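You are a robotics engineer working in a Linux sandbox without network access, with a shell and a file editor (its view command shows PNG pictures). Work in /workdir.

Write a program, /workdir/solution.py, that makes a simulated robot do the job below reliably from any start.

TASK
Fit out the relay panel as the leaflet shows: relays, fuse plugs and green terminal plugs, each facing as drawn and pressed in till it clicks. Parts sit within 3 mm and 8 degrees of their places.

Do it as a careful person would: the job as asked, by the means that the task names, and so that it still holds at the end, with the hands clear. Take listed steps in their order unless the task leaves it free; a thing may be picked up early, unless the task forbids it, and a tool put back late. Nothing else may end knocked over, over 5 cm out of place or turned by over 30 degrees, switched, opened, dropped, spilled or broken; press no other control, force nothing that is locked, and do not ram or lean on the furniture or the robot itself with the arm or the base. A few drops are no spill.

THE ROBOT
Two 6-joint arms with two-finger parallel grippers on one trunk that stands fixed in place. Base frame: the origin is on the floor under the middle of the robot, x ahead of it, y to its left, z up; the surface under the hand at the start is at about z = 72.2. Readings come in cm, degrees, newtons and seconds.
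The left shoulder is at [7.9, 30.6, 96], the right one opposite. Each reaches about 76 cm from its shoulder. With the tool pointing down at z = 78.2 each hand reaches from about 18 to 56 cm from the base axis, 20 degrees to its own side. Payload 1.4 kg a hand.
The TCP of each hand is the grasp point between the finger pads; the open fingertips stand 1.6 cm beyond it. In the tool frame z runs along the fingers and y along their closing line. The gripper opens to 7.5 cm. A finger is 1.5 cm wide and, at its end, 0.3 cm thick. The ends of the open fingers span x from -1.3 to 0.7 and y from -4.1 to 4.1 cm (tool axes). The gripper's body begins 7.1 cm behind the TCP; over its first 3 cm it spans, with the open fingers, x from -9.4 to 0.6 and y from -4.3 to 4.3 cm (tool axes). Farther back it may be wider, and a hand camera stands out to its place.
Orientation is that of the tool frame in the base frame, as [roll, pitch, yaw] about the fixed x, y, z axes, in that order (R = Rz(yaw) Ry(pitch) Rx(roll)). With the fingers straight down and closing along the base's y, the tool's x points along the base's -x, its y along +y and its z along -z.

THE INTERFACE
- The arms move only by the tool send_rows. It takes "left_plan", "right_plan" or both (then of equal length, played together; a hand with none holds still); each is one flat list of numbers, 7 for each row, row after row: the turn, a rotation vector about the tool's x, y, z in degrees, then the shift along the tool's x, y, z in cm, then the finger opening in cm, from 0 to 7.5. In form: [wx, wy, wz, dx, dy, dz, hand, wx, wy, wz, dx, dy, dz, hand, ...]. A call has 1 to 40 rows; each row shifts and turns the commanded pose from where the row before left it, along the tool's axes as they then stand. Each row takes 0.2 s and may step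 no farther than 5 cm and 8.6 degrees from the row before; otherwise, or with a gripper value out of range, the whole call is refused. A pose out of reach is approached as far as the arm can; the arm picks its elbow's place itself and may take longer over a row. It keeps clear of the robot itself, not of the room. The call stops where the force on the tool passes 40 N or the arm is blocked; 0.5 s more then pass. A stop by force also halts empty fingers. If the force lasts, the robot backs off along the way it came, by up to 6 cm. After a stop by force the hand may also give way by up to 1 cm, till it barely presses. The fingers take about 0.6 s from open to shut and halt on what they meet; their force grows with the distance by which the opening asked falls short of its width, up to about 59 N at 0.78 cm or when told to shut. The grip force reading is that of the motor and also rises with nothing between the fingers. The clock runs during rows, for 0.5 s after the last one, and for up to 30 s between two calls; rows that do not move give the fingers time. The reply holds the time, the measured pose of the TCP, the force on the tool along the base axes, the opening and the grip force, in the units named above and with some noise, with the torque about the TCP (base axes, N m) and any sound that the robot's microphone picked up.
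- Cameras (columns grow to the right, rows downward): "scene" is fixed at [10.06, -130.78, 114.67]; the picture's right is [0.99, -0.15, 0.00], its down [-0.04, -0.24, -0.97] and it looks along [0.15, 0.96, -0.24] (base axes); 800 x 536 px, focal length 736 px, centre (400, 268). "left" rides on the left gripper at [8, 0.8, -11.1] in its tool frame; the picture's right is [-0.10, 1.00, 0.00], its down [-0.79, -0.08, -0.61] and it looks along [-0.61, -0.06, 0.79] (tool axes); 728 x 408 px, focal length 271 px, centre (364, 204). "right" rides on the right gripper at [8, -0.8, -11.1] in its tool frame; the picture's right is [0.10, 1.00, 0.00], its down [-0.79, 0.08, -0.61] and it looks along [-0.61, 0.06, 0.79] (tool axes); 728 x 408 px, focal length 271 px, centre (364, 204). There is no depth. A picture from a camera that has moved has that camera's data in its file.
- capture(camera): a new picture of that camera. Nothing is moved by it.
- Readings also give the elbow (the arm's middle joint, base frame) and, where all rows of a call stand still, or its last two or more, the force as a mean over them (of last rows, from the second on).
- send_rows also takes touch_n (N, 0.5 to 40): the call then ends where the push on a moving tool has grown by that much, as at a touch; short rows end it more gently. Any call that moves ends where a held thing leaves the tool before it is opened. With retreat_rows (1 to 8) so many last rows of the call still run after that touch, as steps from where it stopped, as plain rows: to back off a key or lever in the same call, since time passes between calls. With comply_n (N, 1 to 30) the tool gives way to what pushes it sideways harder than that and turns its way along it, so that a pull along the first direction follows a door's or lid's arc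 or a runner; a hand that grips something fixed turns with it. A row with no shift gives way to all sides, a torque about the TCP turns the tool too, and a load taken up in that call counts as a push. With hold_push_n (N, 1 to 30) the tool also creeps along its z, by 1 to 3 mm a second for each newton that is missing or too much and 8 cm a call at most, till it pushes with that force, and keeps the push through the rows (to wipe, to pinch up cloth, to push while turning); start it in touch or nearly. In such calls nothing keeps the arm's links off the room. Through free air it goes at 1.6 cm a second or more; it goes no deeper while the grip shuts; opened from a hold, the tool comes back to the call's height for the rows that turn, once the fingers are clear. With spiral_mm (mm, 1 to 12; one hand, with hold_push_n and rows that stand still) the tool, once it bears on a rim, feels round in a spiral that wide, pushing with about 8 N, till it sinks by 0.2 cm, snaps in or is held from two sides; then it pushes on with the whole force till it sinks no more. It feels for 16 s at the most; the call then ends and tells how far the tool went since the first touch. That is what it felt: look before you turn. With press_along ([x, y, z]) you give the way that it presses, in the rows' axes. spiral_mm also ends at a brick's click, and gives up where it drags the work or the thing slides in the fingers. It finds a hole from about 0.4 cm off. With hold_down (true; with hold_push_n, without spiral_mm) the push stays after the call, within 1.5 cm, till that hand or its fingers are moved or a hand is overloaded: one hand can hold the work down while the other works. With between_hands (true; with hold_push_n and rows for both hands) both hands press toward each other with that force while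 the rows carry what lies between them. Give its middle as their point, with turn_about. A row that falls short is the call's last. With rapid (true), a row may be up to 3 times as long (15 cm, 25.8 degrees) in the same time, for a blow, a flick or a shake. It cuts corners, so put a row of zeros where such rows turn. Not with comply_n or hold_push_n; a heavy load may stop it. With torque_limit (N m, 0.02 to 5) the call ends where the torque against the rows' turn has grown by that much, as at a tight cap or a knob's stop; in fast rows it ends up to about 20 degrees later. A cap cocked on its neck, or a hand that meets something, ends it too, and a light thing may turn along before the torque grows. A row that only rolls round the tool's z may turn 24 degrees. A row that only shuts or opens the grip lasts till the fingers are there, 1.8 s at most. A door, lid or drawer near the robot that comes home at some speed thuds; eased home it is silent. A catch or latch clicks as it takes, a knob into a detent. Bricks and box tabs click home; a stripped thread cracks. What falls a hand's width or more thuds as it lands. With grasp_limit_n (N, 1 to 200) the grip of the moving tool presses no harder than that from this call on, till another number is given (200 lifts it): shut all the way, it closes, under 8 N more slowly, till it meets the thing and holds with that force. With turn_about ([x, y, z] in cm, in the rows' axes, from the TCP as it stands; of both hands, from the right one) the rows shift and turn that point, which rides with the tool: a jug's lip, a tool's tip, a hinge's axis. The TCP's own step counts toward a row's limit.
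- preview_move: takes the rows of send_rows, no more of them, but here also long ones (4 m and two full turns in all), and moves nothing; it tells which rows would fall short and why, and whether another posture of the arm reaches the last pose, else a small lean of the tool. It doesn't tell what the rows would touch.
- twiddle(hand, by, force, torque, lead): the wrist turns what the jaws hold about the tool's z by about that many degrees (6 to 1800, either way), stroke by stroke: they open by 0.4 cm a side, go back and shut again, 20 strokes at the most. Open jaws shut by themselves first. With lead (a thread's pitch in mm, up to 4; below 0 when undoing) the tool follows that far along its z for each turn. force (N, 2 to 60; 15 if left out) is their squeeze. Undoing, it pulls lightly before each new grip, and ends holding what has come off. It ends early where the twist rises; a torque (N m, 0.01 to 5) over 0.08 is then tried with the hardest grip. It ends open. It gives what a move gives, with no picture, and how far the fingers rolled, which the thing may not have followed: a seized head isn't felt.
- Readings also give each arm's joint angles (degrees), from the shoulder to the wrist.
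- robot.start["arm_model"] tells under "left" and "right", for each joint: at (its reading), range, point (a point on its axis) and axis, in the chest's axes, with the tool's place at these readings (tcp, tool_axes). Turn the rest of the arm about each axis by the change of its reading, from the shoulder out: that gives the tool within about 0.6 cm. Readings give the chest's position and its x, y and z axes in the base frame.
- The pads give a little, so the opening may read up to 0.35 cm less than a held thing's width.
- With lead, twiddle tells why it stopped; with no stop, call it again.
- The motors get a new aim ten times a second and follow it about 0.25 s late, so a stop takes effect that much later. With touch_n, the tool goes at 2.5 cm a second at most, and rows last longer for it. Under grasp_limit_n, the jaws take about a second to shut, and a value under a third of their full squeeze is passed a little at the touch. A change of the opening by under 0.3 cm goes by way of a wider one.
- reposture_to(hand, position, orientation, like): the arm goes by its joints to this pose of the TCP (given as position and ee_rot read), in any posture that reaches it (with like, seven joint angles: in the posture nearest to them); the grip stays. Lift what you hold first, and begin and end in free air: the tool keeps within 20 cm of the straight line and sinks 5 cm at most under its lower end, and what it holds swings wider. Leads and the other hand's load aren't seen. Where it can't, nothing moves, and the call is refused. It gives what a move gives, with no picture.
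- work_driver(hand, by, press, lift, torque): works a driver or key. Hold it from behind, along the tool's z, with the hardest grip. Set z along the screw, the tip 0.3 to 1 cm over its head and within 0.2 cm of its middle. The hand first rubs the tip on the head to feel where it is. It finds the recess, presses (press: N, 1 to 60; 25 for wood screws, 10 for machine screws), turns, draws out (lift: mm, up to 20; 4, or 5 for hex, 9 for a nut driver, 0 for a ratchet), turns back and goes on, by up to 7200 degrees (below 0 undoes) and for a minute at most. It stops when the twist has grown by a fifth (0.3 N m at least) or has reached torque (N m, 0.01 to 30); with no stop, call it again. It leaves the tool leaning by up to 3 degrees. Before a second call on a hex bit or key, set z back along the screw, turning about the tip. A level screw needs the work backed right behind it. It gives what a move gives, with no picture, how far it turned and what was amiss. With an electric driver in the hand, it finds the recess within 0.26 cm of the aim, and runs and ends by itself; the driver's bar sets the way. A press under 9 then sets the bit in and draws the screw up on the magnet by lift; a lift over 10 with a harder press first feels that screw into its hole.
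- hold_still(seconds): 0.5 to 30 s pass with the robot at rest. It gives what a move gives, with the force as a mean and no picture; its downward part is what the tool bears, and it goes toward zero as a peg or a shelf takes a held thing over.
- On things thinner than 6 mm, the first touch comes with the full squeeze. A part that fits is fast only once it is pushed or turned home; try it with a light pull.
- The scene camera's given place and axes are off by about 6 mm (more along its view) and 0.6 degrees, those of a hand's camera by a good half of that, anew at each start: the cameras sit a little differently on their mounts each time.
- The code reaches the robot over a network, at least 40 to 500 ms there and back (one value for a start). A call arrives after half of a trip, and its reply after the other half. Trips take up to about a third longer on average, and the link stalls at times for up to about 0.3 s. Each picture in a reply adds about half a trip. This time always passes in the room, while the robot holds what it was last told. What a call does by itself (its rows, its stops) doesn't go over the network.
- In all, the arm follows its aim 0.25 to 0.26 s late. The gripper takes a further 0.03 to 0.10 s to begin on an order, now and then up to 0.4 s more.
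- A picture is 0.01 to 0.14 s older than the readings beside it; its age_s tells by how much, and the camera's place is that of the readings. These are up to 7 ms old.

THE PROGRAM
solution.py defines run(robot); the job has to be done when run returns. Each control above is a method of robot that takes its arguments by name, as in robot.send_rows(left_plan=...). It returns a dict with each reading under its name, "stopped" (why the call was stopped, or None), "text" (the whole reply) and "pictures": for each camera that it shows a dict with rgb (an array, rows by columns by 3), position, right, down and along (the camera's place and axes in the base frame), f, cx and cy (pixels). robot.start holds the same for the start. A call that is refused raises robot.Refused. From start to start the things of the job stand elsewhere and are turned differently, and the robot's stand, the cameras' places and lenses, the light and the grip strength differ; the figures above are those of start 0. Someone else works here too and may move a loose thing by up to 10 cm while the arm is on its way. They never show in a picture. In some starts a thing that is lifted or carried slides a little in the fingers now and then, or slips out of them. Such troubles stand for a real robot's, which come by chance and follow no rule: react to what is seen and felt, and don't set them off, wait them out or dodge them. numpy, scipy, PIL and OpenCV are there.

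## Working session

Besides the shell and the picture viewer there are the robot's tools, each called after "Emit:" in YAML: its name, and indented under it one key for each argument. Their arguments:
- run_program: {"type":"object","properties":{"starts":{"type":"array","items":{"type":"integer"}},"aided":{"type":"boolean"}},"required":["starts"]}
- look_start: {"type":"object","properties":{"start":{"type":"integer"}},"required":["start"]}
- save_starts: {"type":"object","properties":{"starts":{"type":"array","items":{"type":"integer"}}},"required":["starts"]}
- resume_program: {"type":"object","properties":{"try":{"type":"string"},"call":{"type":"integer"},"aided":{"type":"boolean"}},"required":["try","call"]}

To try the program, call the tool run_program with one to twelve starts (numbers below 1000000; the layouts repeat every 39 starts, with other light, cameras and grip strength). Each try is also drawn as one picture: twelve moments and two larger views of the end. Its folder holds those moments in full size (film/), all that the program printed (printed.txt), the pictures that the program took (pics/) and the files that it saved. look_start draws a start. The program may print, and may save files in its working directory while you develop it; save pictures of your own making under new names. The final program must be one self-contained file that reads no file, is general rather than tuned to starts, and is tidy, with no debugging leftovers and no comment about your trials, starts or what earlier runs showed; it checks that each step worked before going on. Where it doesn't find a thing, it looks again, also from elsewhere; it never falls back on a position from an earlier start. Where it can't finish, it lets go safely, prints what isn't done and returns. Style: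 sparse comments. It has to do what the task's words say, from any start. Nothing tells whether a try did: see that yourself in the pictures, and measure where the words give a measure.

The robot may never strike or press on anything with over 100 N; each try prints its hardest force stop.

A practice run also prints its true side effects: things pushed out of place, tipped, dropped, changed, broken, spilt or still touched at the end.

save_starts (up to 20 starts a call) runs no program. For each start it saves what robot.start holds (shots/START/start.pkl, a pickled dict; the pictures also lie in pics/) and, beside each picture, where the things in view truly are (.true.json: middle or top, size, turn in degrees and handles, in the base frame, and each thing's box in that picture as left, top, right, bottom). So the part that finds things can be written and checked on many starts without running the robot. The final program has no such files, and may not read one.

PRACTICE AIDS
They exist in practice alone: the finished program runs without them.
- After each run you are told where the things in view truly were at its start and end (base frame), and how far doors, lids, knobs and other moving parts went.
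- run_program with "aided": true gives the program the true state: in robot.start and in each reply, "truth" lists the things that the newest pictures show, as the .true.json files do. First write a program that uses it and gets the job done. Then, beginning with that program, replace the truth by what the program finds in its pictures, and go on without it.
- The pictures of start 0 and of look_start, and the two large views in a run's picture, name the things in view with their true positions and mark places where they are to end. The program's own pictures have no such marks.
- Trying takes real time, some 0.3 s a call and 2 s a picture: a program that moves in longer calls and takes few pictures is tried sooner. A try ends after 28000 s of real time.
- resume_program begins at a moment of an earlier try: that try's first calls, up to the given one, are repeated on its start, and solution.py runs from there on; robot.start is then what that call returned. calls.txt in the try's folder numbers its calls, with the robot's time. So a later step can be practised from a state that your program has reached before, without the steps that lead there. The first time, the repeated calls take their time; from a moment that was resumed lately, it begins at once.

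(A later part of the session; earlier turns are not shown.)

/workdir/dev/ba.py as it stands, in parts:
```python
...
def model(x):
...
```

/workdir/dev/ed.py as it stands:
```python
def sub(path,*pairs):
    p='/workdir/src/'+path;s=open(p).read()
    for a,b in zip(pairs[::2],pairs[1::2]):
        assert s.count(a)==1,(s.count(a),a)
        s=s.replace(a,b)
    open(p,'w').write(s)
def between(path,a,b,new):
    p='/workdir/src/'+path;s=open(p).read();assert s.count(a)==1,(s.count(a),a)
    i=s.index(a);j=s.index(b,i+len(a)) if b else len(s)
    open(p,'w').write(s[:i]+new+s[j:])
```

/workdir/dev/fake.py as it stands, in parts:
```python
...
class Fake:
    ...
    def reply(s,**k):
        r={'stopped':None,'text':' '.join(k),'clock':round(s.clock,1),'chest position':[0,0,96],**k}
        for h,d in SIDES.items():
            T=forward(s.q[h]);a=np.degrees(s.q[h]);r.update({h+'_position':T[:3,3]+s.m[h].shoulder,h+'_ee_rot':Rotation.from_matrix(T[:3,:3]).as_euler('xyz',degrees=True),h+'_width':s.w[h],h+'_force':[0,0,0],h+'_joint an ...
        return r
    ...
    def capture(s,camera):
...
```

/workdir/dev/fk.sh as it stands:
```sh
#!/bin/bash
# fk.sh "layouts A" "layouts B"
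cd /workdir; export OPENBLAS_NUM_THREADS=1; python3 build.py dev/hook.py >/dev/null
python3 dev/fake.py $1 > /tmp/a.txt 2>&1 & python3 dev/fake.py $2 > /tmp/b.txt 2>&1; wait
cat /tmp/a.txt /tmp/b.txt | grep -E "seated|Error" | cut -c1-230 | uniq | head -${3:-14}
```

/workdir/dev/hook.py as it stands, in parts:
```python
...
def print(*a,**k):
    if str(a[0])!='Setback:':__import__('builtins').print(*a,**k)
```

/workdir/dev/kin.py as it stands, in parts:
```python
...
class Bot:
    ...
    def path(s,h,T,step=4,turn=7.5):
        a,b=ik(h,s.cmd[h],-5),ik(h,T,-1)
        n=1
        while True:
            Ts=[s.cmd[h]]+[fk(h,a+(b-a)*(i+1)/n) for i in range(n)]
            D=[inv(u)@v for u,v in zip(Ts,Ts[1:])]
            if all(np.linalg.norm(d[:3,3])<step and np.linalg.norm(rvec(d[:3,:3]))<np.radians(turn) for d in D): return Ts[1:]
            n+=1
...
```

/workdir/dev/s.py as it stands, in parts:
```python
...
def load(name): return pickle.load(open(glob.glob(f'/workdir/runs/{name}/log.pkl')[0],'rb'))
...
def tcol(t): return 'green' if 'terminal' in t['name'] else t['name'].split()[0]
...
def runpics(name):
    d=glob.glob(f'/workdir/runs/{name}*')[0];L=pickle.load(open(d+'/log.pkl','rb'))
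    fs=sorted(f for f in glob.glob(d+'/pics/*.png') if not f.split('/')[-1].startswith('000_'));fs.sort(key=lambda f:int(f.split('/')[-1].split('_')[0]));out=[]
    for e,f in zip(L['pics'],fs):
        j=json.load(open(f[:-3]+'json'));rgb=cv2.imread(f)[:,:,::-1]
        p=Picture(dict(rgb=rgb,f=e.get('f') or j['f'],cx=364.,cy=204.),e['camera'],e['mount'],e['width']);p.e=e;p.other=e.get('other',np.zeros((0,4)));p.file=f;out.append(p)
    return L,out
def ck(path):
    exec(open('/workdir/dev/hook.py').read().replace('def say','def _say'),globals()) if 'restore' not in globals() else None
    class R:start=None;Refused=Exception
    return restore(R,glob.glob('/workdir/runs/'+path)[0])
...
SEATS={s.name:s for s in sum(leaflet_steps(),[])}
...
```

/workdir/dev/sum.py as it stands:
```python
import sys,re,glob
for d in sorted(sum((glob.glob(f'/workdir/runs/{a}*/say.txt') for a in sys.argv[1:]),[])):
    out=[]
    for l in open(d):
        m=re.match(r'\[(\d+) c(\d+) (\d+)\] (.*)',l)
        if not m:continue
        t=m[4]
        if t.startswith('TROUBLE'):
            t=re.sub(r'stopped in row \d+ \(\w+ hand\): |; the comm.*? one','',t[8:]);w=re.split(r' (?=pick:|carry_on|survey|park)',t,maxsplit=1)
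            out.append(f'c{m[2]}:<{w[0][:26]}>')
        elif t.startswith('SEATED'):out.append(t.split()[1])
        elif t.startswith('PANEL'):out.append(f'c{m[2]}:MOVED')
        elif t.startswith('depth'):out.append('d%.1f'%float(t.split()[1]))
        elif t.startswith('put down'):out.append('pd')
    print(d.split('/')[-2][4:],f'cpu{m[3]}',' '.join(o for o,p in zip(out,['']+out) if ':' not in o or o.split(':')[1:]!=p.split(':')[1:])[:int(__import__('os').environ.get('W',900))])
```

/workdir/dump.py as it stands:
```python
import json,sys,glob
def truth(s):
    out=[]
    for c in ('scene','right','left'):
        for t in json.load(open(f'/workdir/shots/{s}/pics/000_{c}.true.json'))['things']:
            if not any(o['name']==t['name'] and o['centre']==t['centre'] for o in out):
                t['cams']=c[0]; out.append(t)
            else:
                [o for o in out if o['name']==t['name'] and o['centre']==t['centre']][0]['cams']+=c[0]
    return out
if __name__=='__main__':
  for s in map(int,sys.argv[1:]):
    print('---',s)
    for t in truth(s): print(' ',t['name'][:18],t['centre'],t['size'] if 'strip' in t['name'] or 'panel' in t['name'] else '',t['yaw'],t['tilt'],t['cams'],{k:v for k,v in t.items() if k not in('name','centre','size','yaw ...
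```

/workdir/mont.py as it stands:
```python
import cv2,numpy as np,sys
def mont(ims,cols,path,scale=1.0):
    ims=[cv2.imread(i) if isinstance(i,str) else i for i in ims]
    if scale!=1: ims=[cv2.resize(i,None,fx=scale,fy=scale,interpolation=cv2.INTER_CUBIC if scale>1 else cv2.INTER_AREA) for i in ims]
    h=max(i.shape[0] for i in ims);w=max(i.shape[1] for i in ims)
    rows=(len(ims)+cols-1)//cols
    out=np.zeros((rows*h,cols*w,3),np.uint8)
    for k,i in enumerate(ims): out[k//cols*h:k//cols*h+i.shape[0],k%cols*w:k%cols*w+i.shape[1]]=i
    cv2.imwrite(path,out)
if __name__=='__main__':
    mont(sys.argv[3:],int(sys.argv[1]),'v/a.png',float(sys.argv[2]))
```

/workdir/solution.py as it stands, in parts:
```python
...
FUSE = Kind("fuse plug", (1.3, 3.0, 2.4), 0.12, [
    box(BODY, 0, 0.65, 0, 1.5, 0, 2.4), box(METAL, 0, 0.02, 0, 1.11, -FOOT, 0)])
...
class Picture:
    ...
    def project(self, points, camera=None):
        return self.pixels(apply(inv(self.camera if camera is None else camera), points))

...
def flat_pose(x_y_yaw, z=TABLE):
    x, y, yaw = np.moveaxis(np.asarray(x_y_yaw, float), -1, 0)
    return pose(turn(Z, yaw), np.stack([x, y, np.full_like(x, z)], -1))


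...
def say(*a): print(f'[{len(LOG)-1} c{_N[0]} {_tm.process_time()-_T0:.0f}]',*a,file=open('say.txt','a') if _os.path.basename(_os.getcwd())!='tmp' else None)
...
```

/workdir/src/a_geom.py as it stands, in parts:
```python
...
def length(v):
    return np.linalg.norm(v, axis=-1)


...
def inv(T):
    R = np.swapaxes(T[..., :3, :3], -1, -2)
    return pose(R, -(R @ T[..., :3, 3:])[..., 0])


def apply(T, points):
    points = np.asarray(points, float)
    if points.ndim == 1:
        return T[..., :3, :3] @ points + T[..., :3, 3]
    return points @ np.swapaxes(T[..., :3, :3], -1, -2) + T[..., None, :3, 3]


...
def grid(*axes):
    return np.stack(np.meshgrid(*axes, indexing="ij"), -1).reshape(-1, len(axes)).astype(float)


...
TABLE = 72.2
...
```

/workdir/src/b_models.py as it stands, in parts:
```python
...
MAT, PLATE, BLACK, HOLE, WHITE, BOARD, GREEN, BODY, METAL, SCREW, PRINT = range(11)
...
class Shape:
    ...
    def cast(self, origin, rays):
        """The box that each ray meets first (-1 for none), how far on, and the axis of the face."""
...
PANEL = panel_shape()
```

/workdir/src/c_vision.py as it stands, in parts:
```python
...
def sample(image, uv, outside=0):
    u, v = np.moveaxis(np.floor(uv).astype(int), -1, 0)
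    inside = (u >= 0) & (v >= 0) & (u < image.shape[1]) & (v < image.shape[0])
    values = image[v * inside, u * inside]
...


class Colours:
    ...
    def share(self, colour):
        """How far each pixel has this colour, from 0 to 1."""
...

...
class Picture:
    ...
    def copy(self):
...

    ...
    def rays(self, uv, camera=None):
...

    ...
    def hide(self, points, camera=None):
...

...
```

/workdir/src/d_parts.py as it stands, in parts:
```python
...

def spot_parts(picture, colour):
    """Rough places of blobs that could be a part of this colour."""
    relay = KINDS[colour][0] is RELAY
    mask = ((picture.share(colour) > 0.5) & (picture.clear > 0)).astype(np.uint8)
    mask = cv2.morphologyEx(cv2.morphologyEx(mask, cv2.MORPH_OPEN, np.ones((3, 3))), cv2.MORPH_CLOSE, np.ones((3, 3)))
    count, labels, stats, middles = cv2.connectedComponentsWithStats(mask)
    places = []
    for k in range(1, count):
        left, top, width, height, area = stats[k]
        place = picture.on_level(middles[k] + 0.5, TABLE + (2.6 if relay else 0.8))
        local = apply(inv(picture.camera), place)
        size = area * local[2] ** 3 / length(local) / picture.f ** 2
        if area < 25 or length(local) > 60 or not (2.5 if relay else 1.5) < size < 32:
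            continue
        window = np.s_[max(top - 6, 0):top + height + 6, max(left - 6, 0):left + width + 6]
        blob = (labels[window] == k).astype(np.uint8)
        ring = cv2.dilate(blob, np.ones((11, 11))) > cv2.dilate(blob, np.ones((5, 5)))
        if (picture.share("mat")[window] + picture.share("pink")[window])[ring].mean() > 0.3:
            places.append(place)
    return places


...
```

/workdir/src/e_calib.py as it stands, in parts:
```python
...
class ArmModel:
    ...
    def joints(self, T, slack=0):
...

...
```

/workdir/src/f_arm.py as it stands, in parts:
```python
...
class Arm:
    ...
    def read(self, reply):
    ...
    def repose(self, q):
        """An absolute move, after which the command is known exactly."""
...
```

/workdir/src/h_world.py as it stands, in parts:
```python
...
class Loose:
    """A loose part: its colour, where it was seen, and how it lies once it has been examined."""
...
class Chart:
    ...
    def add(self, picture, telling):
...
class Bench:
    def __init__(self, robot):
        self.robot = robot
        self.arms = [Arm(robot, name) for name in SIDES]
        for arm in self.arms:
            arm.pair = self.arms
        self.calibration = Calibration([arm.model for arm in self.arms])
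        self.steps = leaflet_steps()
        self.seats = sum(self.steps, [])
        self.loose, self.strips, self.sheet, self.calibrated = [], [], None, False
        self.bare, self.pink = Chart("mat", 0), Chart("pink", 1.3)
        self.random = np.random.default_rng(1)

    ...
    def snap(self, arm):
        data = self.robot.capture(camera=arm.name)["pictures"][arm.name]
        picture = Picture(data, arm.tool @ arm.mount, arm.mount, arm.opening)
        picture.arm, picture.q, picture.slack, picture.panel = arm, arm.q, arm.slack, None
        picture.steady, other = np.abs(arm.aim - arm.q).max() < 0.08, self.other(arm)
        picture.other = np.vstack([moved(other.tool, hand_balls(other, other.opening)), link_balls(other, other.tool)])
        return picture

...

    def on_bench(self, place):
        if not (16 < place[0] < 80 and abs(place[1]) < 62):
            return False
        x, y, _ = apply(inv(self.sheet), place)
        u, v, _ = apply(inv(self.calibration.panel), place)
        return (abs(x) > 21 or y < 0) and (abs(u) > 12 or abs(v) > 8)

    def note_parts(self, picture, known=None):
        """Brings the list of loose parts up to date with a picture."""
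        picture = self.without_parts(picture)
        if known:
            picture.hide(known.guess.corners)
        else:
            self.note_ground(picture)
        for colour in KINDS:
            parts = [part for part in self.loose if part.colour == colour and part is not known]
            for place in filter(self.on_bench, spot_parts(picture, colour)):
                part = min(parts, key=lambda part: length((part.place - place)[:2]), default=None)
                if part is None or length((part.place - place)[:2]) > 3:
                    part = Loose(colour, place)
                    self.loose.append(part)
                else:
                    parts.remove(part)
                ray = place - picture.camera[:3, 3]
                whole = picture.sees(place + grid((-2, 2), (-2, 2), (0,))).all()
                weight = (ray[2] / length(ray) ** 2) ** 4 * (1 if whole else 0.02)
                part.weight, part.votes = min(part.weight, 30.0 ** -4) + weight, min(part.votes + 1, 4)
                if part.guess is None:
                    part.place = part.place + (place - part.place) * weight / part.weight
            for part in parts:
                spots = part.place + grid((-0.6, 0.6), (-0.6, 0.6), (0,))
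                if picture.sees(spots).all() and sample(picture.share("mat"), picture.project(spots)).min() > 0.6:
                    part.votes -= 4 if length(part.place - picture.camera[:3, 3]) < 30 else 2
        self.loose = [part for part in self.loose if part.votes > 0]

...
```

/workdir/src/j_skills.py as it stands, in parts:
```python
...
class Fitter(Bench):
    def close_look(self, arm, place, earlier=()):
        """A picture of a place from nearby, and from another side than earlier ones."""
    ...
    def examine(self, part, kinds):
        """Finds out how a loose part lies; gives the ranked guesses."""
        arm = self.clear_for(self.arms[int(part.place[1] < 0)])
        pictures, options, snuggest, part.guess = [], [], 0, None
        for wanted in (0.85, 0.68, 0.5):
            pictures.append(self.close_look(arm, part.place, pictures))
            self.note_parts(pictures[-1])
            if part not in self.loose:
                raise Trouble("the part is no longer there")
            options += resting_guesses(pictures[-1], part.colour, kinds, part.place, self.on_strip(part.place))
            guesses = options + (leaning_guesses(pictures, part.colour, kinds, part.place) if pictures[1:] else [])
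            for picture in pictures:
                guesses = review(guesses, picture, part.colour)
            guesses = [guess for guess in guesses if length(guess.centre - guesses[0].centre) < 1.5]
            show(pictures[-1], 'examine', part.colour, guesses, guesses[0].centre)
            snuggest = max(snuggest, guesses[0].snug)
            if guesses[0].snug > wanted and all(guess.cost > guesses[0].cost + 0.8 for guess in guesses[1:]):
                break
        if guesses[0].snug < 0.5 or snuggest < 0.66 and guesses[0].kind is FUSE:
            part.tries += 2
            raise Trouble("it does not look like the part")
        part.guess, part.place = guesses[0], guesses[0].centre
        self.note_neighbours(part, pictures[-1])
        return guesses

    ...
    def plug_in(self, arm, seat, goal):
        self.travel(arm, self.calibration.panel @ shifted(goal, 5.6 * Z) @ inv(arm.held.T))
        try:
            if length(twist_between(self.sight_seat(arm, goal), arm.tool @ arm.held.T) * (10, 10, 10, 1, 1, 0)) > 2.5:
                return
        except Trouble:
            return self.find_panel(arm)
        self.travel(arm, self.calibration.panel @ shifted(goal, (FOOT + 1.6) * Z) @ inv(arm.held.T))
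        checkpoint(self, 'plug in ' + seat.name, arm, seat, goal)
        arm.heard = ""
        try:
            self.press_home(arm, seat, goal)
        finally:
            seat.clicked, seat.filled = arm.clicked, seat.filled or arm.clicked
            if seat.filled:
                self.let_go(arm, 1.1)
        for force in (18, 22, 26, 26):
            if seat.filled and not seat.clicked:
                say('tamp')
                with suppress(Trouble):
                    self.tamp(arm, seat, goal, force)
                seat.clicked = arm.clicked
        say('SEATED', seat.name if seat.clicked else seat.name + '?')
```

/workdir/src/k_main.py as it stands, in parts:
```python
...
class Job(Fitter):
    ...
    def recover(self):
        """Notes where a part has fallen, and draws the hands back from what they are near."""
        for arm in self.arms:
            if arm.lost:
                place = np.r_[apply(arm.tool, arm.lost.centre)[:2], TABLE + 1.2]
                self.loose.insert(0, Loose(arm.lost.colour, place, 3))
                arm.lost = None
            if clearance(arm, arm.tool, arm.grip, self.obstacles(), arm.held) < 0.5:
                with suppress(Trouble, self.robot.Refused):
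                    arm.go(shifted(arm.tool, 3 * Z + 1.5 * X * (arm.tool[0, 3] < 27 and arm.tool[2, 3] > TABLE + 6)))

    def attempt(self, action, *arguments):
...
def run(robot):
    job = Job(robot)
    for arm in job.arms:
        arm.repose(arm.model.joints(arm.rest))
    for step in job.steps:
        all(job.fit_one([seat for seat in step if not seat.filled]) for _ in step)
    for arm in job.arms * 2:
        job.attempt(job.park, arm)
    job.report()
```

```bash
cd /workdir && export OPENBLAS_NUM_THREADS=1; python3 - <<'E'
import sys;sys.path[:0]=['/workdir/dev']
from ed import *
sub('d_parts.py','''def spot_parts(picture, colour):
    """Rough places of blobs that could be a part of this colour."""''','''def spot_parts(picture, colour, on_panel=False):
    """Rough places of blobs that could be a part of this colour."""''',
'TABLE + (2.6 if relay else 0.8))','TABLE + (3.2 if on_panel else 2.6 if relay else 0.8))',
'''        if (picture.share("mat")[window]''','''        if on_panel or (picture.share("mat")[window]''')
sub('h_world.py','''        self.loose, self.strips, self.sheet, self.calibrated = [], [], None, False
''','''        self.loose, self.strips, self.fallen = [], [], set()
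        self.sheet, self.calibrated = None, False
''','''        data = self.robot.capture(camera=arm.name)["pictures"][arm.name]
        picture = Picture(data, arm.tool''','''        reply = self.robot.capture(camera=arm.name)
        arm.heard += str(reply.get("heard", ""))
        picture = Picture(reply["pictures"][arm.name], arm.tool''')
between('h_world.py','    def on_bench','    def note_parts','''    def on_panel(self, place):
        return (np.abs(apply(inv(self.calibration.panel), place)[:2]) < (12, 8)).all()

    def on_mat(self, place):
        x, y, _ = apply(inv(self.sheet), place)
        return 16 < place[0] < 80 and abs(place[1]) < 62 and (abs(x) > 21 or y < 0) and not self.on_panel(place)

    def is_fitted(self, place):
        return any(length(apply(self.calibration.panel @ seat.T, seat.kind.centre) - place) < 1.5 for seat in self.seats if seat.filled)

    def note_fall(self, colour, place):
        self.fallen.add(colour)
        self.loose.insert(0, Loose(colour, np.r_[place[:2], TABLE + 1.2 + 2 * self.on_panel(place)], 3))

    def sightings(self, picture, colour):
        """Where a picture shows loose parts of a colour: on the mat, and also on the panel if one has fallen."""
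        places = list(filter(self.on_mat, spot_parts(picture, colour)))
        if colour in self.fallen and picture.panel is not None:
            picture = picture.copy()
            for corners in PANEL.corners[PANEL.materials[:-1] == GREEN] if colour == "green" else ():
                picture.hide(apply(picture.panel, corners))
            places += filter(self.on_panel, spot_parts(picture, colour, True))
        return places

''')
sub('h_world.py','for place in filter(self.on_bench, spot_parts(picture, colour)):','for place in self.sightings(picture, colour):')
sub('k_main.py','''                place = np.r_[apply(arm.tool, arm.lost.centre)[:2], TABLE + 1.2]
                self.loose.insert(0, Loose(arm.lost.colour, place, 3))
''','''                self.note_fall(arm.lost.colour, apply(arm.tool, arm.lost.centre))
''','''        arm.repose(arm.model.joints(arm.rest))
''','''        job.attempt(arm.repose, arm.model.joints(arm.rest))
''')
E
cat > /tmp/a.py <<'E'
exec(open('/workdir/dev/s.py').read())
# brightness of board vs. header vs. plug
for run in ['027_start72','027_start100','024_start95','024_start67']:
    L,P=runpics(run)
    for p in [p for p in P if p.e['panel'] is not None and p.e['count']>500][:30:10]:
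        cam=inv(p.e['panel'])@p.camera;uv=grid(np.arange(0,728,2),np.arange(0,408,2),(0,))[:,:2]+.5
        b=PANEL.cast(cam[:3,3],p.rays(uv,cam))[0];m=PANEL.materials[b];g=sample(p.share('green'),uv)>.5
        v=sample(p.raw.max(2),uv)
        print(run,[np.percentile(v[(m==k)&g],[10,50,90]).astype(int) for k in (BOARD,GREEN) if ((m==k)&g).any()])
E
python3 /tmp/a.py
```

```text
027_start72 [array([ 96, 121, 130]), array([ 46,  95, 245])]
027_start72 [array([56, 71, 87]), array([ 75, 101, 184])]
027_start100 [array([ 76, 101, 110]), array([ 37,  80, 206])]
027_start100 [array([51, 65, 83]), array([ 61, 110, 151])]
024_start95 [array([ 95, 116, 136]), array([ 59, 111, 186])]
024_start95 [array([ 78,  93, 115]), array([ 95, 135, 210])]
024_start67 [array([ 90, 115, 132]), array([ 53, 107, 218])]
024_start67 [array([63, 78, 89]), array([ 57,  94, 189])]
```

```bash
cd /workdir && export OPENBLAS_NUM_THREADS=1; python3 - <<'E'
import sys;sys.path[:0]=['/workdir/dev']
from ed import *
sub('h_world.py','PANEL.corners[PANEL.materials[:-1] == GREEN]','PANEL.corners[np.isin(PANEL.materials[:-1], (GREEN, BOARD))]')
sub('j_skills.py','''        if guesses[0].snug < 0.5 or snuggest < 0.66 and guesses[0].kind is FUSE:
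            part.tries += 2
''','''        if guesses[0].snug < 0.5 or snuggest < 0.66 and guesses[0].kind is FUSE or self.is_fitted(guesses[0].centre):
            part.tries += 2
            if self.on_panel(part.place):
                self.loose.remove(part)
''','''                seat.clicked = arm.clicked
        say('SEATED\'''','''                seat.clicked = arm.clicked
        if seat.filled and not seat.clicked:
            place = apply(self.calibration.panel @ goal, (seat.kind.size[2] - 0.4) * Z)
            picture = self.close_look(arm, place)
            if sample(picture.share(seat.colour), picture.project(place + grid(*[(-0.3, 0.3)] * 3))).mean() < 0.3:
                seat.filled = False
                self.note_fall(seat.colour, place)
        say('SEATED\'''')
E
cat > build.py <<'E'
import glob,sys,re
def source(extra=()):
    return '\n\n'.join(open(f).read().strip('\n')+'\n' for f in sorted(glob.glob('/workdir/src/*.py'))+list(extra))
def final():
    return ''.join(l for l in source().splitlines(True) if not re.match(r'\s*(if \w+: )?(say|show|note|checkpoint)\(',l))
if __name__=='__main__':
    s=source(sys.argv[1:]) if sys.argv[1:] else final()
    compile(s,'solution.py','exec');open('/workdir/solution.py','w').write(s);print(s.count('\n'),'lines')
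E
python3 build.py; grep -n -E "\b(say|show|note|checkpoint|where)\(" solution.py | grep -v np.where; python3 -m pyflakes solution.py 2>&1 | head -3; dev/fk.sh "14" "3"
```

```text
2244 lines
python3.13: No module named pyflakes
14 seated 10 clock 666 cpu 65 trouble {} hits []
3 seated 10 clock 682 cpu 79 trouble {} hits []
```

Emit:
run_program:
  starts: [196,92,108,60,64,75,39,44,42,43,45,46]
  aided: true

```text
start 196: the program ran to its end; ended at 1125 s after 561 calls; force stops 0; side effects: none; picture: runs/028_start196/film.png
truly, at the start (base frame, cm): relay panel middle [61.3, 3.4, 74.2], turned -94.0 degrees; orange relay middle [47.7, 6.7, 74.4], turned 130.0 degrees; blue relay middle [51.4, 45.7, 75.1], turned -89.0 degrees; blue relay middle [64.7, 28.0, 74.4], turned -94.0 degrees; orange relay middle [42.0, 6.3, 74.4], turned -143.0 degrees; purple relay middle [42.9, 18.4, 74.4], turned 149.0 degrees; red fuse plug middle [65.0, -35.7, 72.8], turned 124.0 degrees; yellow fuse plug middle [41.9, -2.7, 72.8], turned 22.0 degrees; three way terminal plug middle [41.7, -18.8, 73.0], turned 107.0 degrees; five way terminal plug middle [68.9, -28.8, 73.0], turned -95.0 degrees; four way terminal plug middle [47.2, -22.6, 73.0], turned 22.0 degrees; relay strip middle [51.6, 35.3, 72.9], turned -89.0 degrees; plug strip middle [52.5, -24.5, 72.9], turned -90.0 degrees
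truly, at the end (base frame, cm): relay panel middle [61.2, 3.4, 74.2], turned -94.0 degrees; orange relay middle [64.9, -1.4, 77.8], turned -94.0 degrees; blue relay middle [65.6, 7.7, 77.7], turned -94.0 degrees; blue relay middle [65.2, 3.2, 77.7], turned -94.0 degrees; orange relay middle [65.8, 12.1, 77.7], turned -94.0 degrees; purple relay middle [64.7, -5.7, 77.7], turned -94.0 degrees; red fuse plug middle [57.7, 12.9, 76.8], turned 85.0 degrees; yellow fuse plug middle [57.5, 9.1, 76.8], turned 85.0 degrees; three way terminal plug middle [56.8, 4.3, 76.3], turned -94.0 degrees; five way terminal plug middle [56.5, 0.0, 76.3], turned -94.0 degrees; four way terminal plug middle [56.2, -4.6, 76.3], turned -94.0 degrees; relay strip middle [51.6, 35.3, 72.9], turned -89.0 degrees; plug strip middle [52.5, -24.5, 72.9], turned -90.0 degrees
All parts have clicked in.

start 92: the program ran to its end; ended at 939 s after 516 calls; force stops 0; side effects: none; picture: runs/028_start92/film.png
truly, at the start (base frame, cm): relay panel middle [46.9, 11.3, 74.2], turned 91.0 degrees; orange relay middle [47.6, 37.0, 74.4], turned 58.0 degrees; blue relay middle [66.5, 51.7, 75.1], turned -116.0 degrees; blue relay middle [65.3, 20.6, 74.4], turned -108.0 degrees; orange relay middle [39.1, 47.6, 74.4], turned -92.0 degrees; purple relay middle [47.2, 29.9, 74.4], turned -131.0 degrees; red fuse plug middle [57.8, -16.7, 72.8], turned -178.0 degrees; yellow fuse plug middle [58.9, -4.1, 72.8], turned -109.0 degrees; three way terminal plug middle [39.0, -17.3, 73.0], turned 22.0 degrees; five way terminal plug middle [65.1, -20.3, 73.0], turned 25.0 degrees; four way terminal plug middle [35.4, 0.6, 73.0], turned 170.0 degrees; plug strip middle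 [47.5, -14.5, 72.9], turned -90.0 degrees
truly, at the end (base frame, cm): relay panel middle [46.9, 11.3, 74.2], turned 91.0 degrees; orange relay middle [43.1, 2.2, 77.7], turned 92.0 degrees; blue relay middle [43.0, 6.8, 77.7], turned 92.0 degrees; blue relay middle [42.9, 11.2, 77.7], turned 92.0 degrees; orange relay middle [42.8, 15.8, 77.7], turned 92.0 degrees; purple relay middle [42.8, 20.2, 77.7], turned 92.0 degrees; red fuse plug middle [51.2, 2.2, 76.8], turned 92.0 degrees; yellow fuse plug middle [51.3, 6.0, 76.8], turned 92.0 degrees; three way terminal plug middle [51.4, 10.8, 76.3], turned 91.0 degrees; five way terminal plug middle [51.3, 15.1, 76.3], turned 92.0 degrees; four way terminal plug middle [51.2, 19.7, 76.3], turned 92.0 degrees; relay strip middle [53.5, 43.7, 72.9], turned -135.0 degrees; plug strip middle [47.5, -14.5, 72.9], turned -90.0 degrees
All parts have clicked in.

start 108: the program ran to its end; ended at 1442 s after 706 calls; force stops 0; side effects: none; picture: runs/028_start108/film.png
truly, at the start (base frame, cm): relay panel middle [54.5, 7.0, 74.2], turned -90.0 degrees; orange relay middle [37.4, 9.5, 74.4], turned -160.0 degrees; blue relay middle [55.1, 46.6, 75.1], turned -80.0 degrees; blue relay middle [39.4, 41.4, 74.4], turned -159.0 degrees; orange relay middle [38.9, 21.1, 74.4], turned -117.0 degrees; purple relay middle [44.3, 30.3, 74.4], turned 30.0 degrees; red fuse plug middle [41.9, -18.1, 72.8], turned 30.0 degrees; yellow fuse plug middle [68.1, -10.8, 72.8], turned 176.0 degrees; three way terminal plug middle [42.5, -8.8, 73.0], turned 54.0 degrees; five way terminal plug middle [38.7, -16.5, 73.0], turned 74.0 degrees; four way terminal plug middle [36.7, -24.2, 73.0], turned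 -121.0 degrees; plug strip middle [47.5, -19.5, 72.9], turned -90.0 degrees; fuse strip middle [58.5, -16.5, 72.9], turned -90.0 degrees; relay strip middle [56.9, 36.4, 72.9], turned -80.0 degrees
truly, at the end (base frame, cm): relay panel middle [54.5, 7.0, 74.2], turned -90.0 degrees; orange relay middle [58.4, 2.5, 77.8], turned -89.0 degrees; blue relay middle [58.4, 11.5, 77.7], turned -90.0 degrees; blue relay middle [58.4, 7.0, 77.7], turned -90.0 degrees; orange relay middle [58.5, 16.0, 77.7], turned -90.0 degrees; purple relay middle [58.5, -2.0, 77.7], turned -91.0 degrees; red fuse plug middle [50.3, 16.2, 76.8], turned 90.0 degrees; yellow fuse plug middle [50.3, 12.4, 76.8], turned 90.0 degrees; three way terminal plug middle [50.0, 7.6, 76.3], turned -90.0 degrees; five way terminal plug middle [50.0, 3.3, 76.3], turned -90.0 degrees; four way terminal plug middle [50.0, -1.3, 76.3], turned -91.0 degrees; plug strip middle [47.5, -19.5, 72.9], turned -90.0 degrees; relay strip middle [56.9, 36.3, 72.9], turned -80.0 degrees
All parts have clicked in.

start 60: the program ran to its end; ended at 857 s after 498 calls; force stops 0; side effects: none; picture: runs/028_start60/film.png
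truly, at the start (base frame, cm): relay panel middle [49.1, 2.8, 74.2], turned 1.0 degrees; orange relay middle [69.6, 22.9, 74.4], turned 48.0 degrees; blue relay middle [41.5, 42.8, 75.1], turned -101.0 degrees; blue relay middle [52.0, 25.0, 74.4], turned -23.0 degrees; orange relay middle [52.9, 34.0, 74.4], turned -179.0 degrees; purple relay middle [58.9, 26.3, 74.4], turned -26.0 degrees; red fuse plug middle [60.1, -10.4, 72.8], turned 142.0 degrees; yellow fuse plug middle [34.3, -23.4, 72.8], turned -56.0 degrees; three way terminal plug middle [47.7, -10.0, 73.0], turned 77.0 degrees; five way terminal plug middle [58.3, -33.1, 73.0], turned -130.0 degrees; four way terminal plug middle [68.2, -30.4, 73.0], turned 134.0 degrees; relay strip middle [39.6, 32.6, 72.9], turned -101.0 degrees; plug strip middle [47.5, -24.5, 72.9], turned -90.0 degrees; fuse strip middle [58.5, -21.5, 72.9], turned -90.0 degrees
truly, at the end (base frame, cm): relay panel middle [49.1, 2.8, 74.2], turned 1.0 degrees; orange relay middle [53.6, 6.8, 77.7], turned 0.0 degrees; blue relay middle [49.0, 6.8, 77.7], turned 2.0 degrees; blue relay middle [44.6, 6.7, 77.7], turned 1.0 degrees; orange relay middle [40.1, 6.7, 77.7], turned 2.0 degrees; purple relay middle [58.0, 6.9, 77.7], turned 2.0 degrees; red fuse plug middle [40.0, -1.5, 76.8], turned 2.0 degrees; yellow fuse plug middle [43.8, -1.5, 76.8], turned 1.0 degrees; three way terminal plug middle [48.6, -1.7, 76.3], turned 1.0 degrees; five way terminal plug middle [52.9, -1.6, 76.3], turned 2.0 degrees; four way terminal plug middle [57.5, -1.6, 76.3], turned 1.0 degrees; relay strip middle [39.6, 32.5, 72.9], turned -101.0 degrees; plug strip middle [47.5, -24.5, 72.9], turned -90.0 degrees; fuse strip middle [58.5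, -21.5, 72.9], turned -90.0 degrees
All parts have clicked in.

start 64: the program ran to its end; ended at 959 s after 440 calls; force stops 0; side effects: none; picture: runs/028_start64/film.png
truly, at the start (base frame, cm): relay panel middle [47.2, 6.0, 74.2], turned 175.0 degrees; orange relay middle [46.5, 30.5, 74.4], turned -157.0 degrees; blue relay middle [62.3, 52.3, 75.1], turned -112.0 degrees; blue relay middle [35.7, 40.2, 74.4], turned -64.0 degrees; orange relay middle [35.4, 29.9, 74.4], turned 134.0 degrees; purple relay middle [40.9, 24.7, 74.4], turned -159.0 degrees; red fuse plug middle [53.5, -22.9, 72.8], turned -32.0 degrees; yellow fuse plug middle [50.2, 19.9, 72.8], turned 63.0 degrees; three way terminal plug middle [58.9, -21.4, 73.0], turned -70.0 degrees; five way terminal plug middle [35.2, -24.8, 73.0], turned -103.0 degrees; four way terminal plug middle [29.3, -14.8, 73.0], turned -8.0 degrees; plug strip middle [42.5, -14.5, 72.9], turned -90.0 degrees; fuse strip middle [53.5, -11.5, 72.9], turned -90.0 degrees; relay strip middle [58.4, 42.7, 72.9], turned -112.0 degrees
truly, at the end (base frame, cm): relay panel middle [47.2, 6.0, 74.2], turned 175.0 degrees; orange relay middle [42.4, 2.4, 77.7], turned 175.0 degrees; blue relay middle [51.4, 1.7, 77.8], turned 174.0 degrees; blue relay middle [46.9, 2.0, 77.7], turned 175.0 degrees; orange relay middle [55.7, 1.2, 77.7], turned 175.0 degrees; purple relay middle [37.8, 2.9, 77.7], turned 175.0 degrees; red fuse plug middle [56.8, 9.3, 76.8], turned 175.0 degrees; yellow fuse plug middle [53.0, 9.7, 76.8], turned 174.0 degrees; three way terminal plug middle [48.2, 10.4, 76.3], turned 175.0 degrees; five way terminal plug middle [43.9, 10.8, 76.3], turned 175.0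 degrees; plug strip middle [42.5, -14.5, 72.9], turned -90.0 degrees; relay strip middle [58.4, 42.7, 72.9], turned -112.0 degrees
All parts have clicked in.

start 75: the program ran to its end; ended at 849 s after 452 calls; force stops 0; side effects: none; picture: runs/028_start75/film.png
truly, at the start (base frame, cm): relay panel middle [44.3, -3.4, 74.2], turned 15.0 degrees; orange relay middle [36.9, 18.7, 74.4], turned 51.0 degrees; blue relay middle [47.0, 36.9, 75.1], turned -90.0 degrees; blue relay middle [40.5, 24.4, 74.4], turned 75.0 degrees; orange relay middle [58.0, 16.6, 74.4], turned 17.0 degrees; purple relay middle [31.8, 16.2, 74.4], turned 94.0 degrees; red fuse plug middle [35.3, -30.5, 72.8], turned 49.0 degrees; yellow fuse plug middle [48.7, -40.7, 72.8], turned 19.0 degrees; three way terminal plug middle [66.0, -36.7, 73.0], turned 68.0 degrees; five way terminal plug middle [30.7, -25.6, 73.0], turned -11.0 degrees; four way terminal plug middle [30.9, -40.6, 73.0], turned -29.0 degrees; plug strip middle [42.5, -29.5, 72.9], turned -90.0 degrees; fuse strip middle [53.5, -26.5, 72.9], turned -90.0 degrees; relay strip middle [47.0, 26.5, 72.9], turned -90.0 degrees
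truly, at the end (base frame, cm): relay panel middle [44.3, -3.4, 74.2], turned 15.0 degrees; orange relay middle [47.6, 1.7, 77.7], turned 16.0 degrees; blue relay middle [43.2, 0.5, 77.7], turned 15.0 degrees; blue relay middle [38.9, -0.7, 77.7], turned 15.0 degrees; orange relay middle [34.6, -1.9, 77.7], turned 15.0 degrees; purple relay middle [51.9, 2.9, 77.7], turned 15.0 degrees; red fuse plug middle [36.5, -9.9, 76.8], turned 16.0 degrees; yellow fuse plug middle [40.1, -8.9, 76.8], turned 15.0 degrees; three way terminal plug middle [44.8, -7.9, 76.3], turned 15.0 degrees; five way terminal plug middle [49.0, -6.7, 76.3], turned 15.0 degrees; four way terminal plug middle [53.4, -5.5, 76.3], turned 15.0 degrees; plug strip middle [42.5, -29.5, 72.9], turned -90.0 degrees; relay strip middle [47.0, 26.5, 72.9], turned -90.0 degrees; fuse strip middle [53.5, -26.5, 72.9], turned -90.0 degrees
All parts have clicked in.

start 39: the program ran to its end; ended at 798 s after 476 calls; force stops 0; side effects: none; picture: runs/028_start39/film.png
truly, at the start (base frame, cm): relay panel middle [39.9, -9.0, 74.2], turned -77.0 degrees; orange relay middle [40.7, 16.5, 74.4], turned 85.0 degrees; blue relay middle [26.2, 32.8, 75.1], turned -68.0 degrees; blue relay middle [42.1, 8.7, 74.4], turned -61.0 degrees; orange relay middle [55.9, 17.7, 74.4], turned -112.0 degrees; purple relay middle [25.3, -11.0, 74.4], turned -112.0 degrees; red fuse plug middle [21.4, -39.5, 72.8], turned 107.0 degrees; yellow fuse plug middle [40.1, -24.5, 72.8], turned 99.0 degrees; three way terminal plug middle [50.7, -41.0, 73.0], turned 171.0 degrees; five way terminal plug middle [41.6, -47.4, 73.0], turned -111.0 degrees; four way terminal plug middle [54.4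, -35.5, 73.0], turned 164.0 degrees; plug strip middle [32.5, -34.5, 72.9], turned -90.0 degrees; fuse strip middle [41.3, -31.8, 72.9], turned -86.0 degrees; relay strip middle [30.1, 23.1, 72.9], turned -68.0 degrees; leaflet middle [68.1, -12.2, 85.5], turned -81.0 degrees
truly, at the end (base frame, cm): relay panel middle [39.9, -9.0, 74.2], turned -77.0 degrees; orange relay middle [44.9, -12.5, 77.7], turned -77.0 degrees; blue relay middle [42.8, -3.7, 77.7], turned -76.0 degrees; blue relay middle [43.8, -8.1, 77.7], turned -77.0 degrees; orange relay middle [41.7, 0.7, 77.7], turned -78.0 degrees; purple relay middle [45.9, -16.8, 77.7], turned -77.0 degrees; red fuse plug middle [33.8, -1.0, 76.8], turned 104.0 degrees; yellow fuse plug middle [34.6, -4.7, 76.8], turned -76.0 degrees; three way terminal plug middle [35.4, -9.4, 76.3], turned -76.0 degrees; five way terminal plug middle [36.4, -13.6, 76.3], turned -76.0 degrees; four way terminal plug middle [37.5, -18.1, 76.3], turned -77.0 degrees; plug strip middle [32.5, -34.5, 72.9], turned -90.0 degrees; fuse strip middle [41.3, -31.8, 72.9], turned -86.0 degrees; relay strip middle [30.1, 23.1, 72.9], turned -68.0 degrees
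All parts have clicked in.

start 44: the program ran to its end; ended at 1057 s after 516 calls; force stops 0; side effects: none; picture: runs/028_start44/film.png
truly, at the start (base frame, cm): relay panel middle [39.8, -7.4, 74.2], turned -91.0 degrees; orange relay middle [48.9, 11.0, 74.4], turned -6.0 degrees; blue relay middle [34.0, 36.6, 75.1], turned -87.0 degrees; blue relay middle [24.2, 20.6, 74.4], turned 12.0 degrees; orange relay middle [24.4, 28.8, 74.4], turned 170.0 degrees; purple relay middle [43.3, 16.8, 74.4], turned -51.0 degrees; red fuse plug middle [48.6, -23.4, 72.8], turned -163.0 degrees; yellow fuse plug middle [38.0, -26.2, 72.8], turned 19.0 degrees; three way terminal plug middle [26.7, 1.3, 73.0], turned -82.0 degrees; five way terminal plug middle [45.5, -48.0, 73.0], turned 116.0 degrees; four way terminal plug middle [22.7, -28.2, 73.0], turned 97.0 degrees; relay strip middle [34.5, 26.2, 72.9], turned -87.0 degrees; fuse strip middle [43.5, -31.5, 72.9], turned -90.0 degrees; plug strip middle [32.5, -34.5, 72.9], turned -90.0 degrees; leaflet middle [62.6, -12.2, 85.5], turned -88.0 degrees; banana plug middle [64.9, 22.4, 72.6], turned -175.0 degrees
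truly, at the end (base frame, cm): relay panel middle [39.7, -7.4, 74.2], turned -92.0 degrees; orange relay middle [44.0, 1.5, 77.7], turned -91.0 degrees; blue relay middle [43.9, -3.1, 77.7], turned -92.0 degrees; blue relay middle [43.7, -7.5, 77.7], turned -91.0 degrees; orange relay middle [43.6, -12.0, 77.7], turned -91.0 degrees; purple relay middle [43.5, -16.5, 77.7], turned -92.0 degrees; red fuse plug middle [35.8, 1.9, 76.8], turned 89.0 degrees; yellow fuse plug middle [35.8, -1.9, 76.8], turned 90.0 degrees; three way terminal plug middle [35.3, -6.7, 76.3], turned -92.0 degrees; five way terminal plug middle [35.2, -11.0, 76.3], turned -92.0 degrees; four way terminal plug middle [35.0, -15.6, 76.3], turned -92.0 degrees; plug strip middle [32.5, -34.5, 72.9], turned -90.0 degrees; relay strip middle [34.5, 26.2, 72.9], turned -87.0 degrees; fuse strip middle [43.5, -31.5, 72.9], turned -90.0 degrees
All parts have clicked in.

start 42: the program ran to its end; ended at 772 s after 444 calls; force stops 0; side effects: none; picture: runs/028_start42/film.png
truly, at the start (base frame, cm): relay panel middle [43.5, -5.5, 74.2], turned 11.0 degrees; orange relay middle [47.0, 12.1, 74.4], turned -91.0 degrees; blue relay middle [46.3, 41.1, 75.1], turned -82.0 degrees; blue relay middle [35.4, 24.5, 74.4], turned 177.0 degrees; orange relay middle [34.3, 16.5, 74.4], turned -142.0 degrees; purple relay middle [58.3, 16.5, 74.4], turned 19.0 degrees; red fuse plug middle [51.8, -35.9, 72.8], turned 121.0 degrees; yellow fuse plug middle [52.6, -19.1, 72.8], turned -175.0 degrees; three way terminal plug middle [60.8, -39.6, 73.0], turned 17.0 degrees; five way terminal plug middle [34.2, -21.4, 73.0], turned -58.0 degrees; four way terminal plug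 middle [65.0, -35.0, 73.0], turned 33.0 degrees; plug strip middle [42.5, -29.5, 72.9], turned -90.0 degrees; relay strip middle [47.8, 30.8, 72.9], turned -82.0 degrees; fuse strip middle [53.5, -26.5, 72.9], turned -90.0 degrees; leaflet middle [72.5, -9.2, 85.5], turned -88.0 degrees
truly, at the end (base frame, cm): relay panel middle [43.3, 0.0, 74.2], turned 4.0 degrees; orange relay middle [34.1, 3.3, 77.7], turned 5.0 degrees; blue relay middle [43.0, 4.0, 77.7], turned 5.0 degrees; blue relay middle [38.6, 3.7, 77.7], turned 5.0 degrees; orange relay middle [47.5, 4.3, 77.7], turned 5.0 degrees; purple relay middle [52.0, 4.7, 77.7], turned 5.0 degrees; red fuse plug middle [34.5, -4.9, 76.8], turned 5.0 degrees; yellow fuse plug middle [38.3, -4.7, 76.8], turned 4.0 degrees; three way terminal plug middle [43.1, -4.5, 76.3], turned 4.0 degrees; five way terminal plug middle [47.3, -4.2, 76.3], turned 4.0 degrees; four way terminal plug middle [51.9, -3.8, 76.3], turned 5.0 degrees; plug strip middle [42.5, -29.5, 72.9], turned -90.0 degrees; relay strip middle [47.8, 30.8, 72.9], turned -82.0 degrees; fuse strip middle [53.6, -26.5, 72.9], turned -92.0 degrees
All parts have clicked in.

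start 43: the program ran to its end; ended at 779 s after 453 calls; force stops 0; side effects: none; picture: runs/028_start43/film.png
truly, at the start (base frame, cm): relay panel middle [48.0, -6.0, 74.2], turned -92.0 degrees; orange relay middle [32.5, -7.5, 74.4], turned 165.0 degrees; blue relay middle [44.9, 35.8, 75.1], turned -85.0 degrees; blue relay middle [29.9, 7.1, 74.4], turned 28.0 degrees; orange relay middle [54.0, 17.3, 74.4], turned -140.0 degrees; purple relay middle [30.7, 0.2, 74.4], turned -73.0 degrees; red fuse plug middle [66.1, -34.3, 72.8], turned 46.0 degrees; yellow fuse plug middle [34.9, -28.5, 72.8], turned 108.0 degrees; three way terminal plug middle [49.9, -21.8, 73.0], turned 153.0 degrees; five way terminal plug middle [47.3, -44.9, 73.0], turned -172.0 degrees; four way terminal plug middle [57.4, -23.2, 73.0], turned -24.0 degrees; relay strip middle [45.7, 25.4, 72.9], turned -85.0 degrees; plug strip middle [42.5, -34.5, 72.9], turned -90.0 degrees; fuse strip middle [53.5, -31.5, 72.9], turned -90.0 degrees
truly, at the end (base frame, cm): relay panel middle [48.0, -6.0, 74.2], turned -92.0 degrees; orange relay middle [51.8, -10.7, 77.7], turned -93.0 degrees; blue relay middle [52.2, -1.6, 77.7], turned -92.0 degrees; blue relay middle [52.0, -6.2, 77.7], turned -93.0 degrees; orange relay middle [52.4, 2.8, 77.7], turned -93.0 degrees; purple relay middle [51.6, -15.2, 77.7], turned -92.0 degrees; red fuse plug middle [44.3, 3.4, 76.8], turned 88.0 degrees; yellow fuse plug middle [44.1, -0.4, 76.8], turned 88.0 degrees; three way terminal plug middle [43.6, -5.2, 76.3], turned -93.0 degrees; five way terminal plug middle [43.4, -9.5, 76.3], turned -92.0 degrees; four way terminal plug middle [43.2, -14.1, 76.3],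 turned -92.0 degrees; plug strip middle [42.5, -34.5, 72.9], turned -90.0 degrees; relay strip middle [45.7, 25.4, 72.9], turned -85.0 degrees; fuse strip middle [53.5, -31.5, 72.9], turned -90.0 degrees
All parts have clicked in.

start 45: the program ran to its end; ended at 758 s after 387 calls; force stops 0; side effects: none; picture: runs/028_start45/film.png
truly, at the start (base frame, cm): relay panel middle [44.5, 7.0, 74.2], turned -90.0 degrees; orange relay middle [58.7, 29.2, 74.4], turned 120.0 degrees; blue relay middle [43.8, 47.1, 75.1], turned -92.0 degrees; blue relay middle [34.5, 30.4, 74.4], turned -63.0 degrees; orange relay middle [36.8, 35.5, 74.4], turned -108.0 degrees; purple relay middle [24.2, 16.0, 74.4], turned -36.0 degrees; red fuse plug middle [50.7, -27.1, 72.8], turned -108.0 degrees; yellow fuse plug middle [28.2, -30.9, 72.8], turned -34.0 degrees; three way terminal plug middle [55.2, -12.4, 73.0], turned 49.0 degrees; five way terminal plug middle [27.8, 10.7, 73.0], turned -75.0 degrees; four way terminal plug middle [32.3, -10.6, 73.0], turned -7.0 degrees; plug strip middle [37.5, -19.5, 72.9], turned -90.0 degrees; fuse strip middle [48.5, -16.5, 72.9], turned -90.0 degrees; relay strip middle [43.5, 36.7, 72.9], turned -92.0 degrees; leaflet middle [69.6, -6.2, 85.5], turned -86.0 degrees
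truly, at the end (base frame, cm): relay panel middle [44.5, 7.0, 74.2], turned -90.0 degrees; orange relay middle [48.5, 15.9, 77.7], turned -91.0 degrees; blue relay middle [48.5, 7.0, 77.7], turned -90.0 degrees; blue relay middle [48.5, 11.5, 77.7], turned -90.0 degrees; orange relay middle [48.4, 2.5, 77.7], turned -90.0 degrees; purple relay middle [48.5, -2.0, 77.7], turned -90.0 degrees; red fuse plug middle [40.3, 16.2, 76.8], turned 89.0 degrees; yellow fuse plug middle [40.3, 12.4, 76.8], turned 90.0 degrees; three way terminal plug middle [40.0, 7.6, 76.3], turned -89.0 degrees; five way terminal plug middle [40.0, 3.3, 76.3], turned -91.0 degrees; four way terminal plug middle [40.0, -1.3, 76.3], turned -90.0 degrees; relay strip middle [43.5, 36.7, 72.9], turned -92.0 degrees; plug strip middle [37.5, -19.5, 72.9], turned -90.0 degrees; fuse strip middle [48.5, -16.5, 72.9], turned -90.0 degrees
All parts have clicked in.

start 46: the program ran to its end; ended at 713 s after 426 calls; force stops 0; side effects: none; picture: runs/028_start46/film.png
truly, at the start (base frame, cm): relay panel middle [37.1, 2.4, 74.2], turned 137.0 degrees; orange relay middle [55.1, 7.9, 74.4], turned 84.0 degrees; blue relay middle [42.0, 41.9, 75.1], turned -90.0 degrees; blue relay middle [48.8, 23.3, 74.4], turned 30.0 degrees; orange relay middle [61.0, 23.3, 74.4], turned -11.0 degrees; purple relay middle [32.4, 30.6, 74.4], turned -149.0 degrees; red fuse plug middle [43.5, -15.5, 72.8], turned -95.0 degrees; yellow fuse plug middle [49.5, -32.6, 72.8], turned 87.0 degrees; three way terminal plug middle [24.7, -33.5, 73.0], turned -61.0 degrees; five way terminal plug middle [43.4, -36.2, 73.0], turned 159.0 degrees; four way terminal plug middle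 [26.6, -23.3, 73.0], turned -33.0 degrees; plug strip middle [37.5, -24.5, 72.9], turned -90.0 degrees; fuse strip middle [48.5, -21.5, 72.9], turned -90.0 degrees; relay strip middle [42.0, 31.5, 72.9], turned -90.0 degrees; leaflet middle [70.9, -4.1, 85.5], turned -82.0 degrees; banana plug middle [71.2, 28.1, 72.6], turned -165.0 degrees
truly, at the end (base frame, cm): relay panel middle [37.1, 2.4, 74.2], turned 137.0 degrees; orange relay middle [31.1, 2.6, 77.7], turned 137.0 degrees; blue relay middle [34.4, -0.5, 77.7], turned 137.0 degrees; blue relay middle [37.7, -3.6, 77.7], turned 138.0 degrees; orange relay middle [41.0, -6.6, 77.7], turned 137.0 degrees; purple relay middle [27.8, 5.6, 77.7], turned 138.0 degrees; red fuse plug middle [46.7, -0.8, 76.8], turned 138.0 degrees; yellow fuse plug middle [43.9, 1.8, 76.8], turned -42.0 degrees; three way terminal plug middle [40.6, 5.3, 76.3], turned 137.0 degrees; five way terminal plug middle [37.5, 8.2, 76.3], turned 137.0 degrees; four way terminal plug middle [34.1, 11.3, 76.3], turned 137.0 degrees; relay strip middle [42.0, 31.5, 72.9], turned -90.0 degrees; plug strip middle [37.5, -24.5, 72.9], turned -90.0 degrees; fuse strip middle [48.5, -21.5, 72.9], turned -90.0 degrees
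All parts have clicked in.
```

```bash
cd /workdir; cp solution.py dev/sol_028.py; export OPENBLAS_NUM_THREADS=1; W=420 python3 dev/sum.py 028; ls runs/028_start64 | grep -v "^ck"; cat > dev/fin.py <<'E'
exec(open('/workdir/dev/s.py').read())
for run in sorted(glob.glob(f'runs/{sys.argv[1]}*')):
    L=load(run[5:]);seen={}
    for c in L['calls']:
        t=c['r'].get('truth') or []
        pn=[x for x in t if x['name']=='relay panel']
        if not pn:continue
        key=[k for k in pn[0] if 'turn' in k][0]
        T=flat_pose((*pn[0]['middle'][:2],pn[0][key]))
        for x in t:
            if 'middle' not in x:continue
            u=apply(inv(T),np.array(x['middle']))
            for n,s in SEATS.items():
                if length(u[:2]-s.T[:2,3])<1 and tcol(x)==s.colour and u[2]<7:
                    m=180 if s.kind is FUSE else 360
                    seen[n]=length(u[:2]-s.T[:2,3]),abs(x['middle'][2]-{'K':77.7,'F':76.8,'X':76.3}[n[0]]),abs((x[key]-pn[0][key]+m/2)%m-m/2)
    print(run[5:],len(seen),np.max(list(seen.values()),0).round(2),end='; ')
E
python3 dev/fin.py 028
```

```text
start108 cpu144 K1? c133:<the part slipped out> c137:<the part is no longer ther> K2 K1 pd K5 K3 pd c309:<the part slipped out> c315:<it does not look like the > K4 F1 pd c427:MOVED pd pd pd c498:MOVED pd F2 X1 pd X2 X3
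start196 cpu172 K1 pd K4 pd K5 K2 c238:<the panel is not seen> K3 pd F2 pd F1 pd X1 X3 pd X2
start39 cpu89 K3 K5 d0.2 K1 c161:<out of reach> K2 pd K4 F2 pd F1 X3 X1 c432:<the part is no longer ther> X2
start42 cpu83 K1 K5 pd K4 K2 K3 pd F2 F1 X2 X1 pd X3
start43 cpu78 K4 K5 K3 K1 K2 F2 F1 pd X1 X3 X2
start44 cpu111 pd K3 K1 K5 pd K4 K2 pd F2 F1 X1 pd X3 pd d-0.3 X2
start45 cpu64 K1 K4 K2 K5 K3 F2 F1 X3 X1 X2
start46 cpu86 K2 K3 pd K5 K4 pd K1 F1 F2 X1 X3 X2
start60 cpu106 K3 K1 K2 K5 c177:<the panel is not seen> pd K4 pd F1 F2 pd X1 X2 pd X3
start64 cpu88 K4 K3 K5 K1 K2 c215:<the panel is not seen> F2 pd F1 X3 X2 X1
start75 cpu85 K5 K1 K4 K2 K3 F1 pd F2 X3 X2 pd X1
start92 cpu121 K4 K1 K5 pd K3 c186:<the grasp missed> pd K2 pd F2 F1 pd X3 X1 pd X2
calls.txt
film
film.png
log.pkl
pics
printed.txt
say.txt
solution.pyTraceback (most recent call last):
  File "/workdir/dev/fin.py", line 8, in <module>
    key=[k for k in pn[0] if 'turn' in k][0]
        ~~~~~~~~~~~~~~~~~~~~~~~~~~~~~~~~~^^^
IndexError: list index out of range
```

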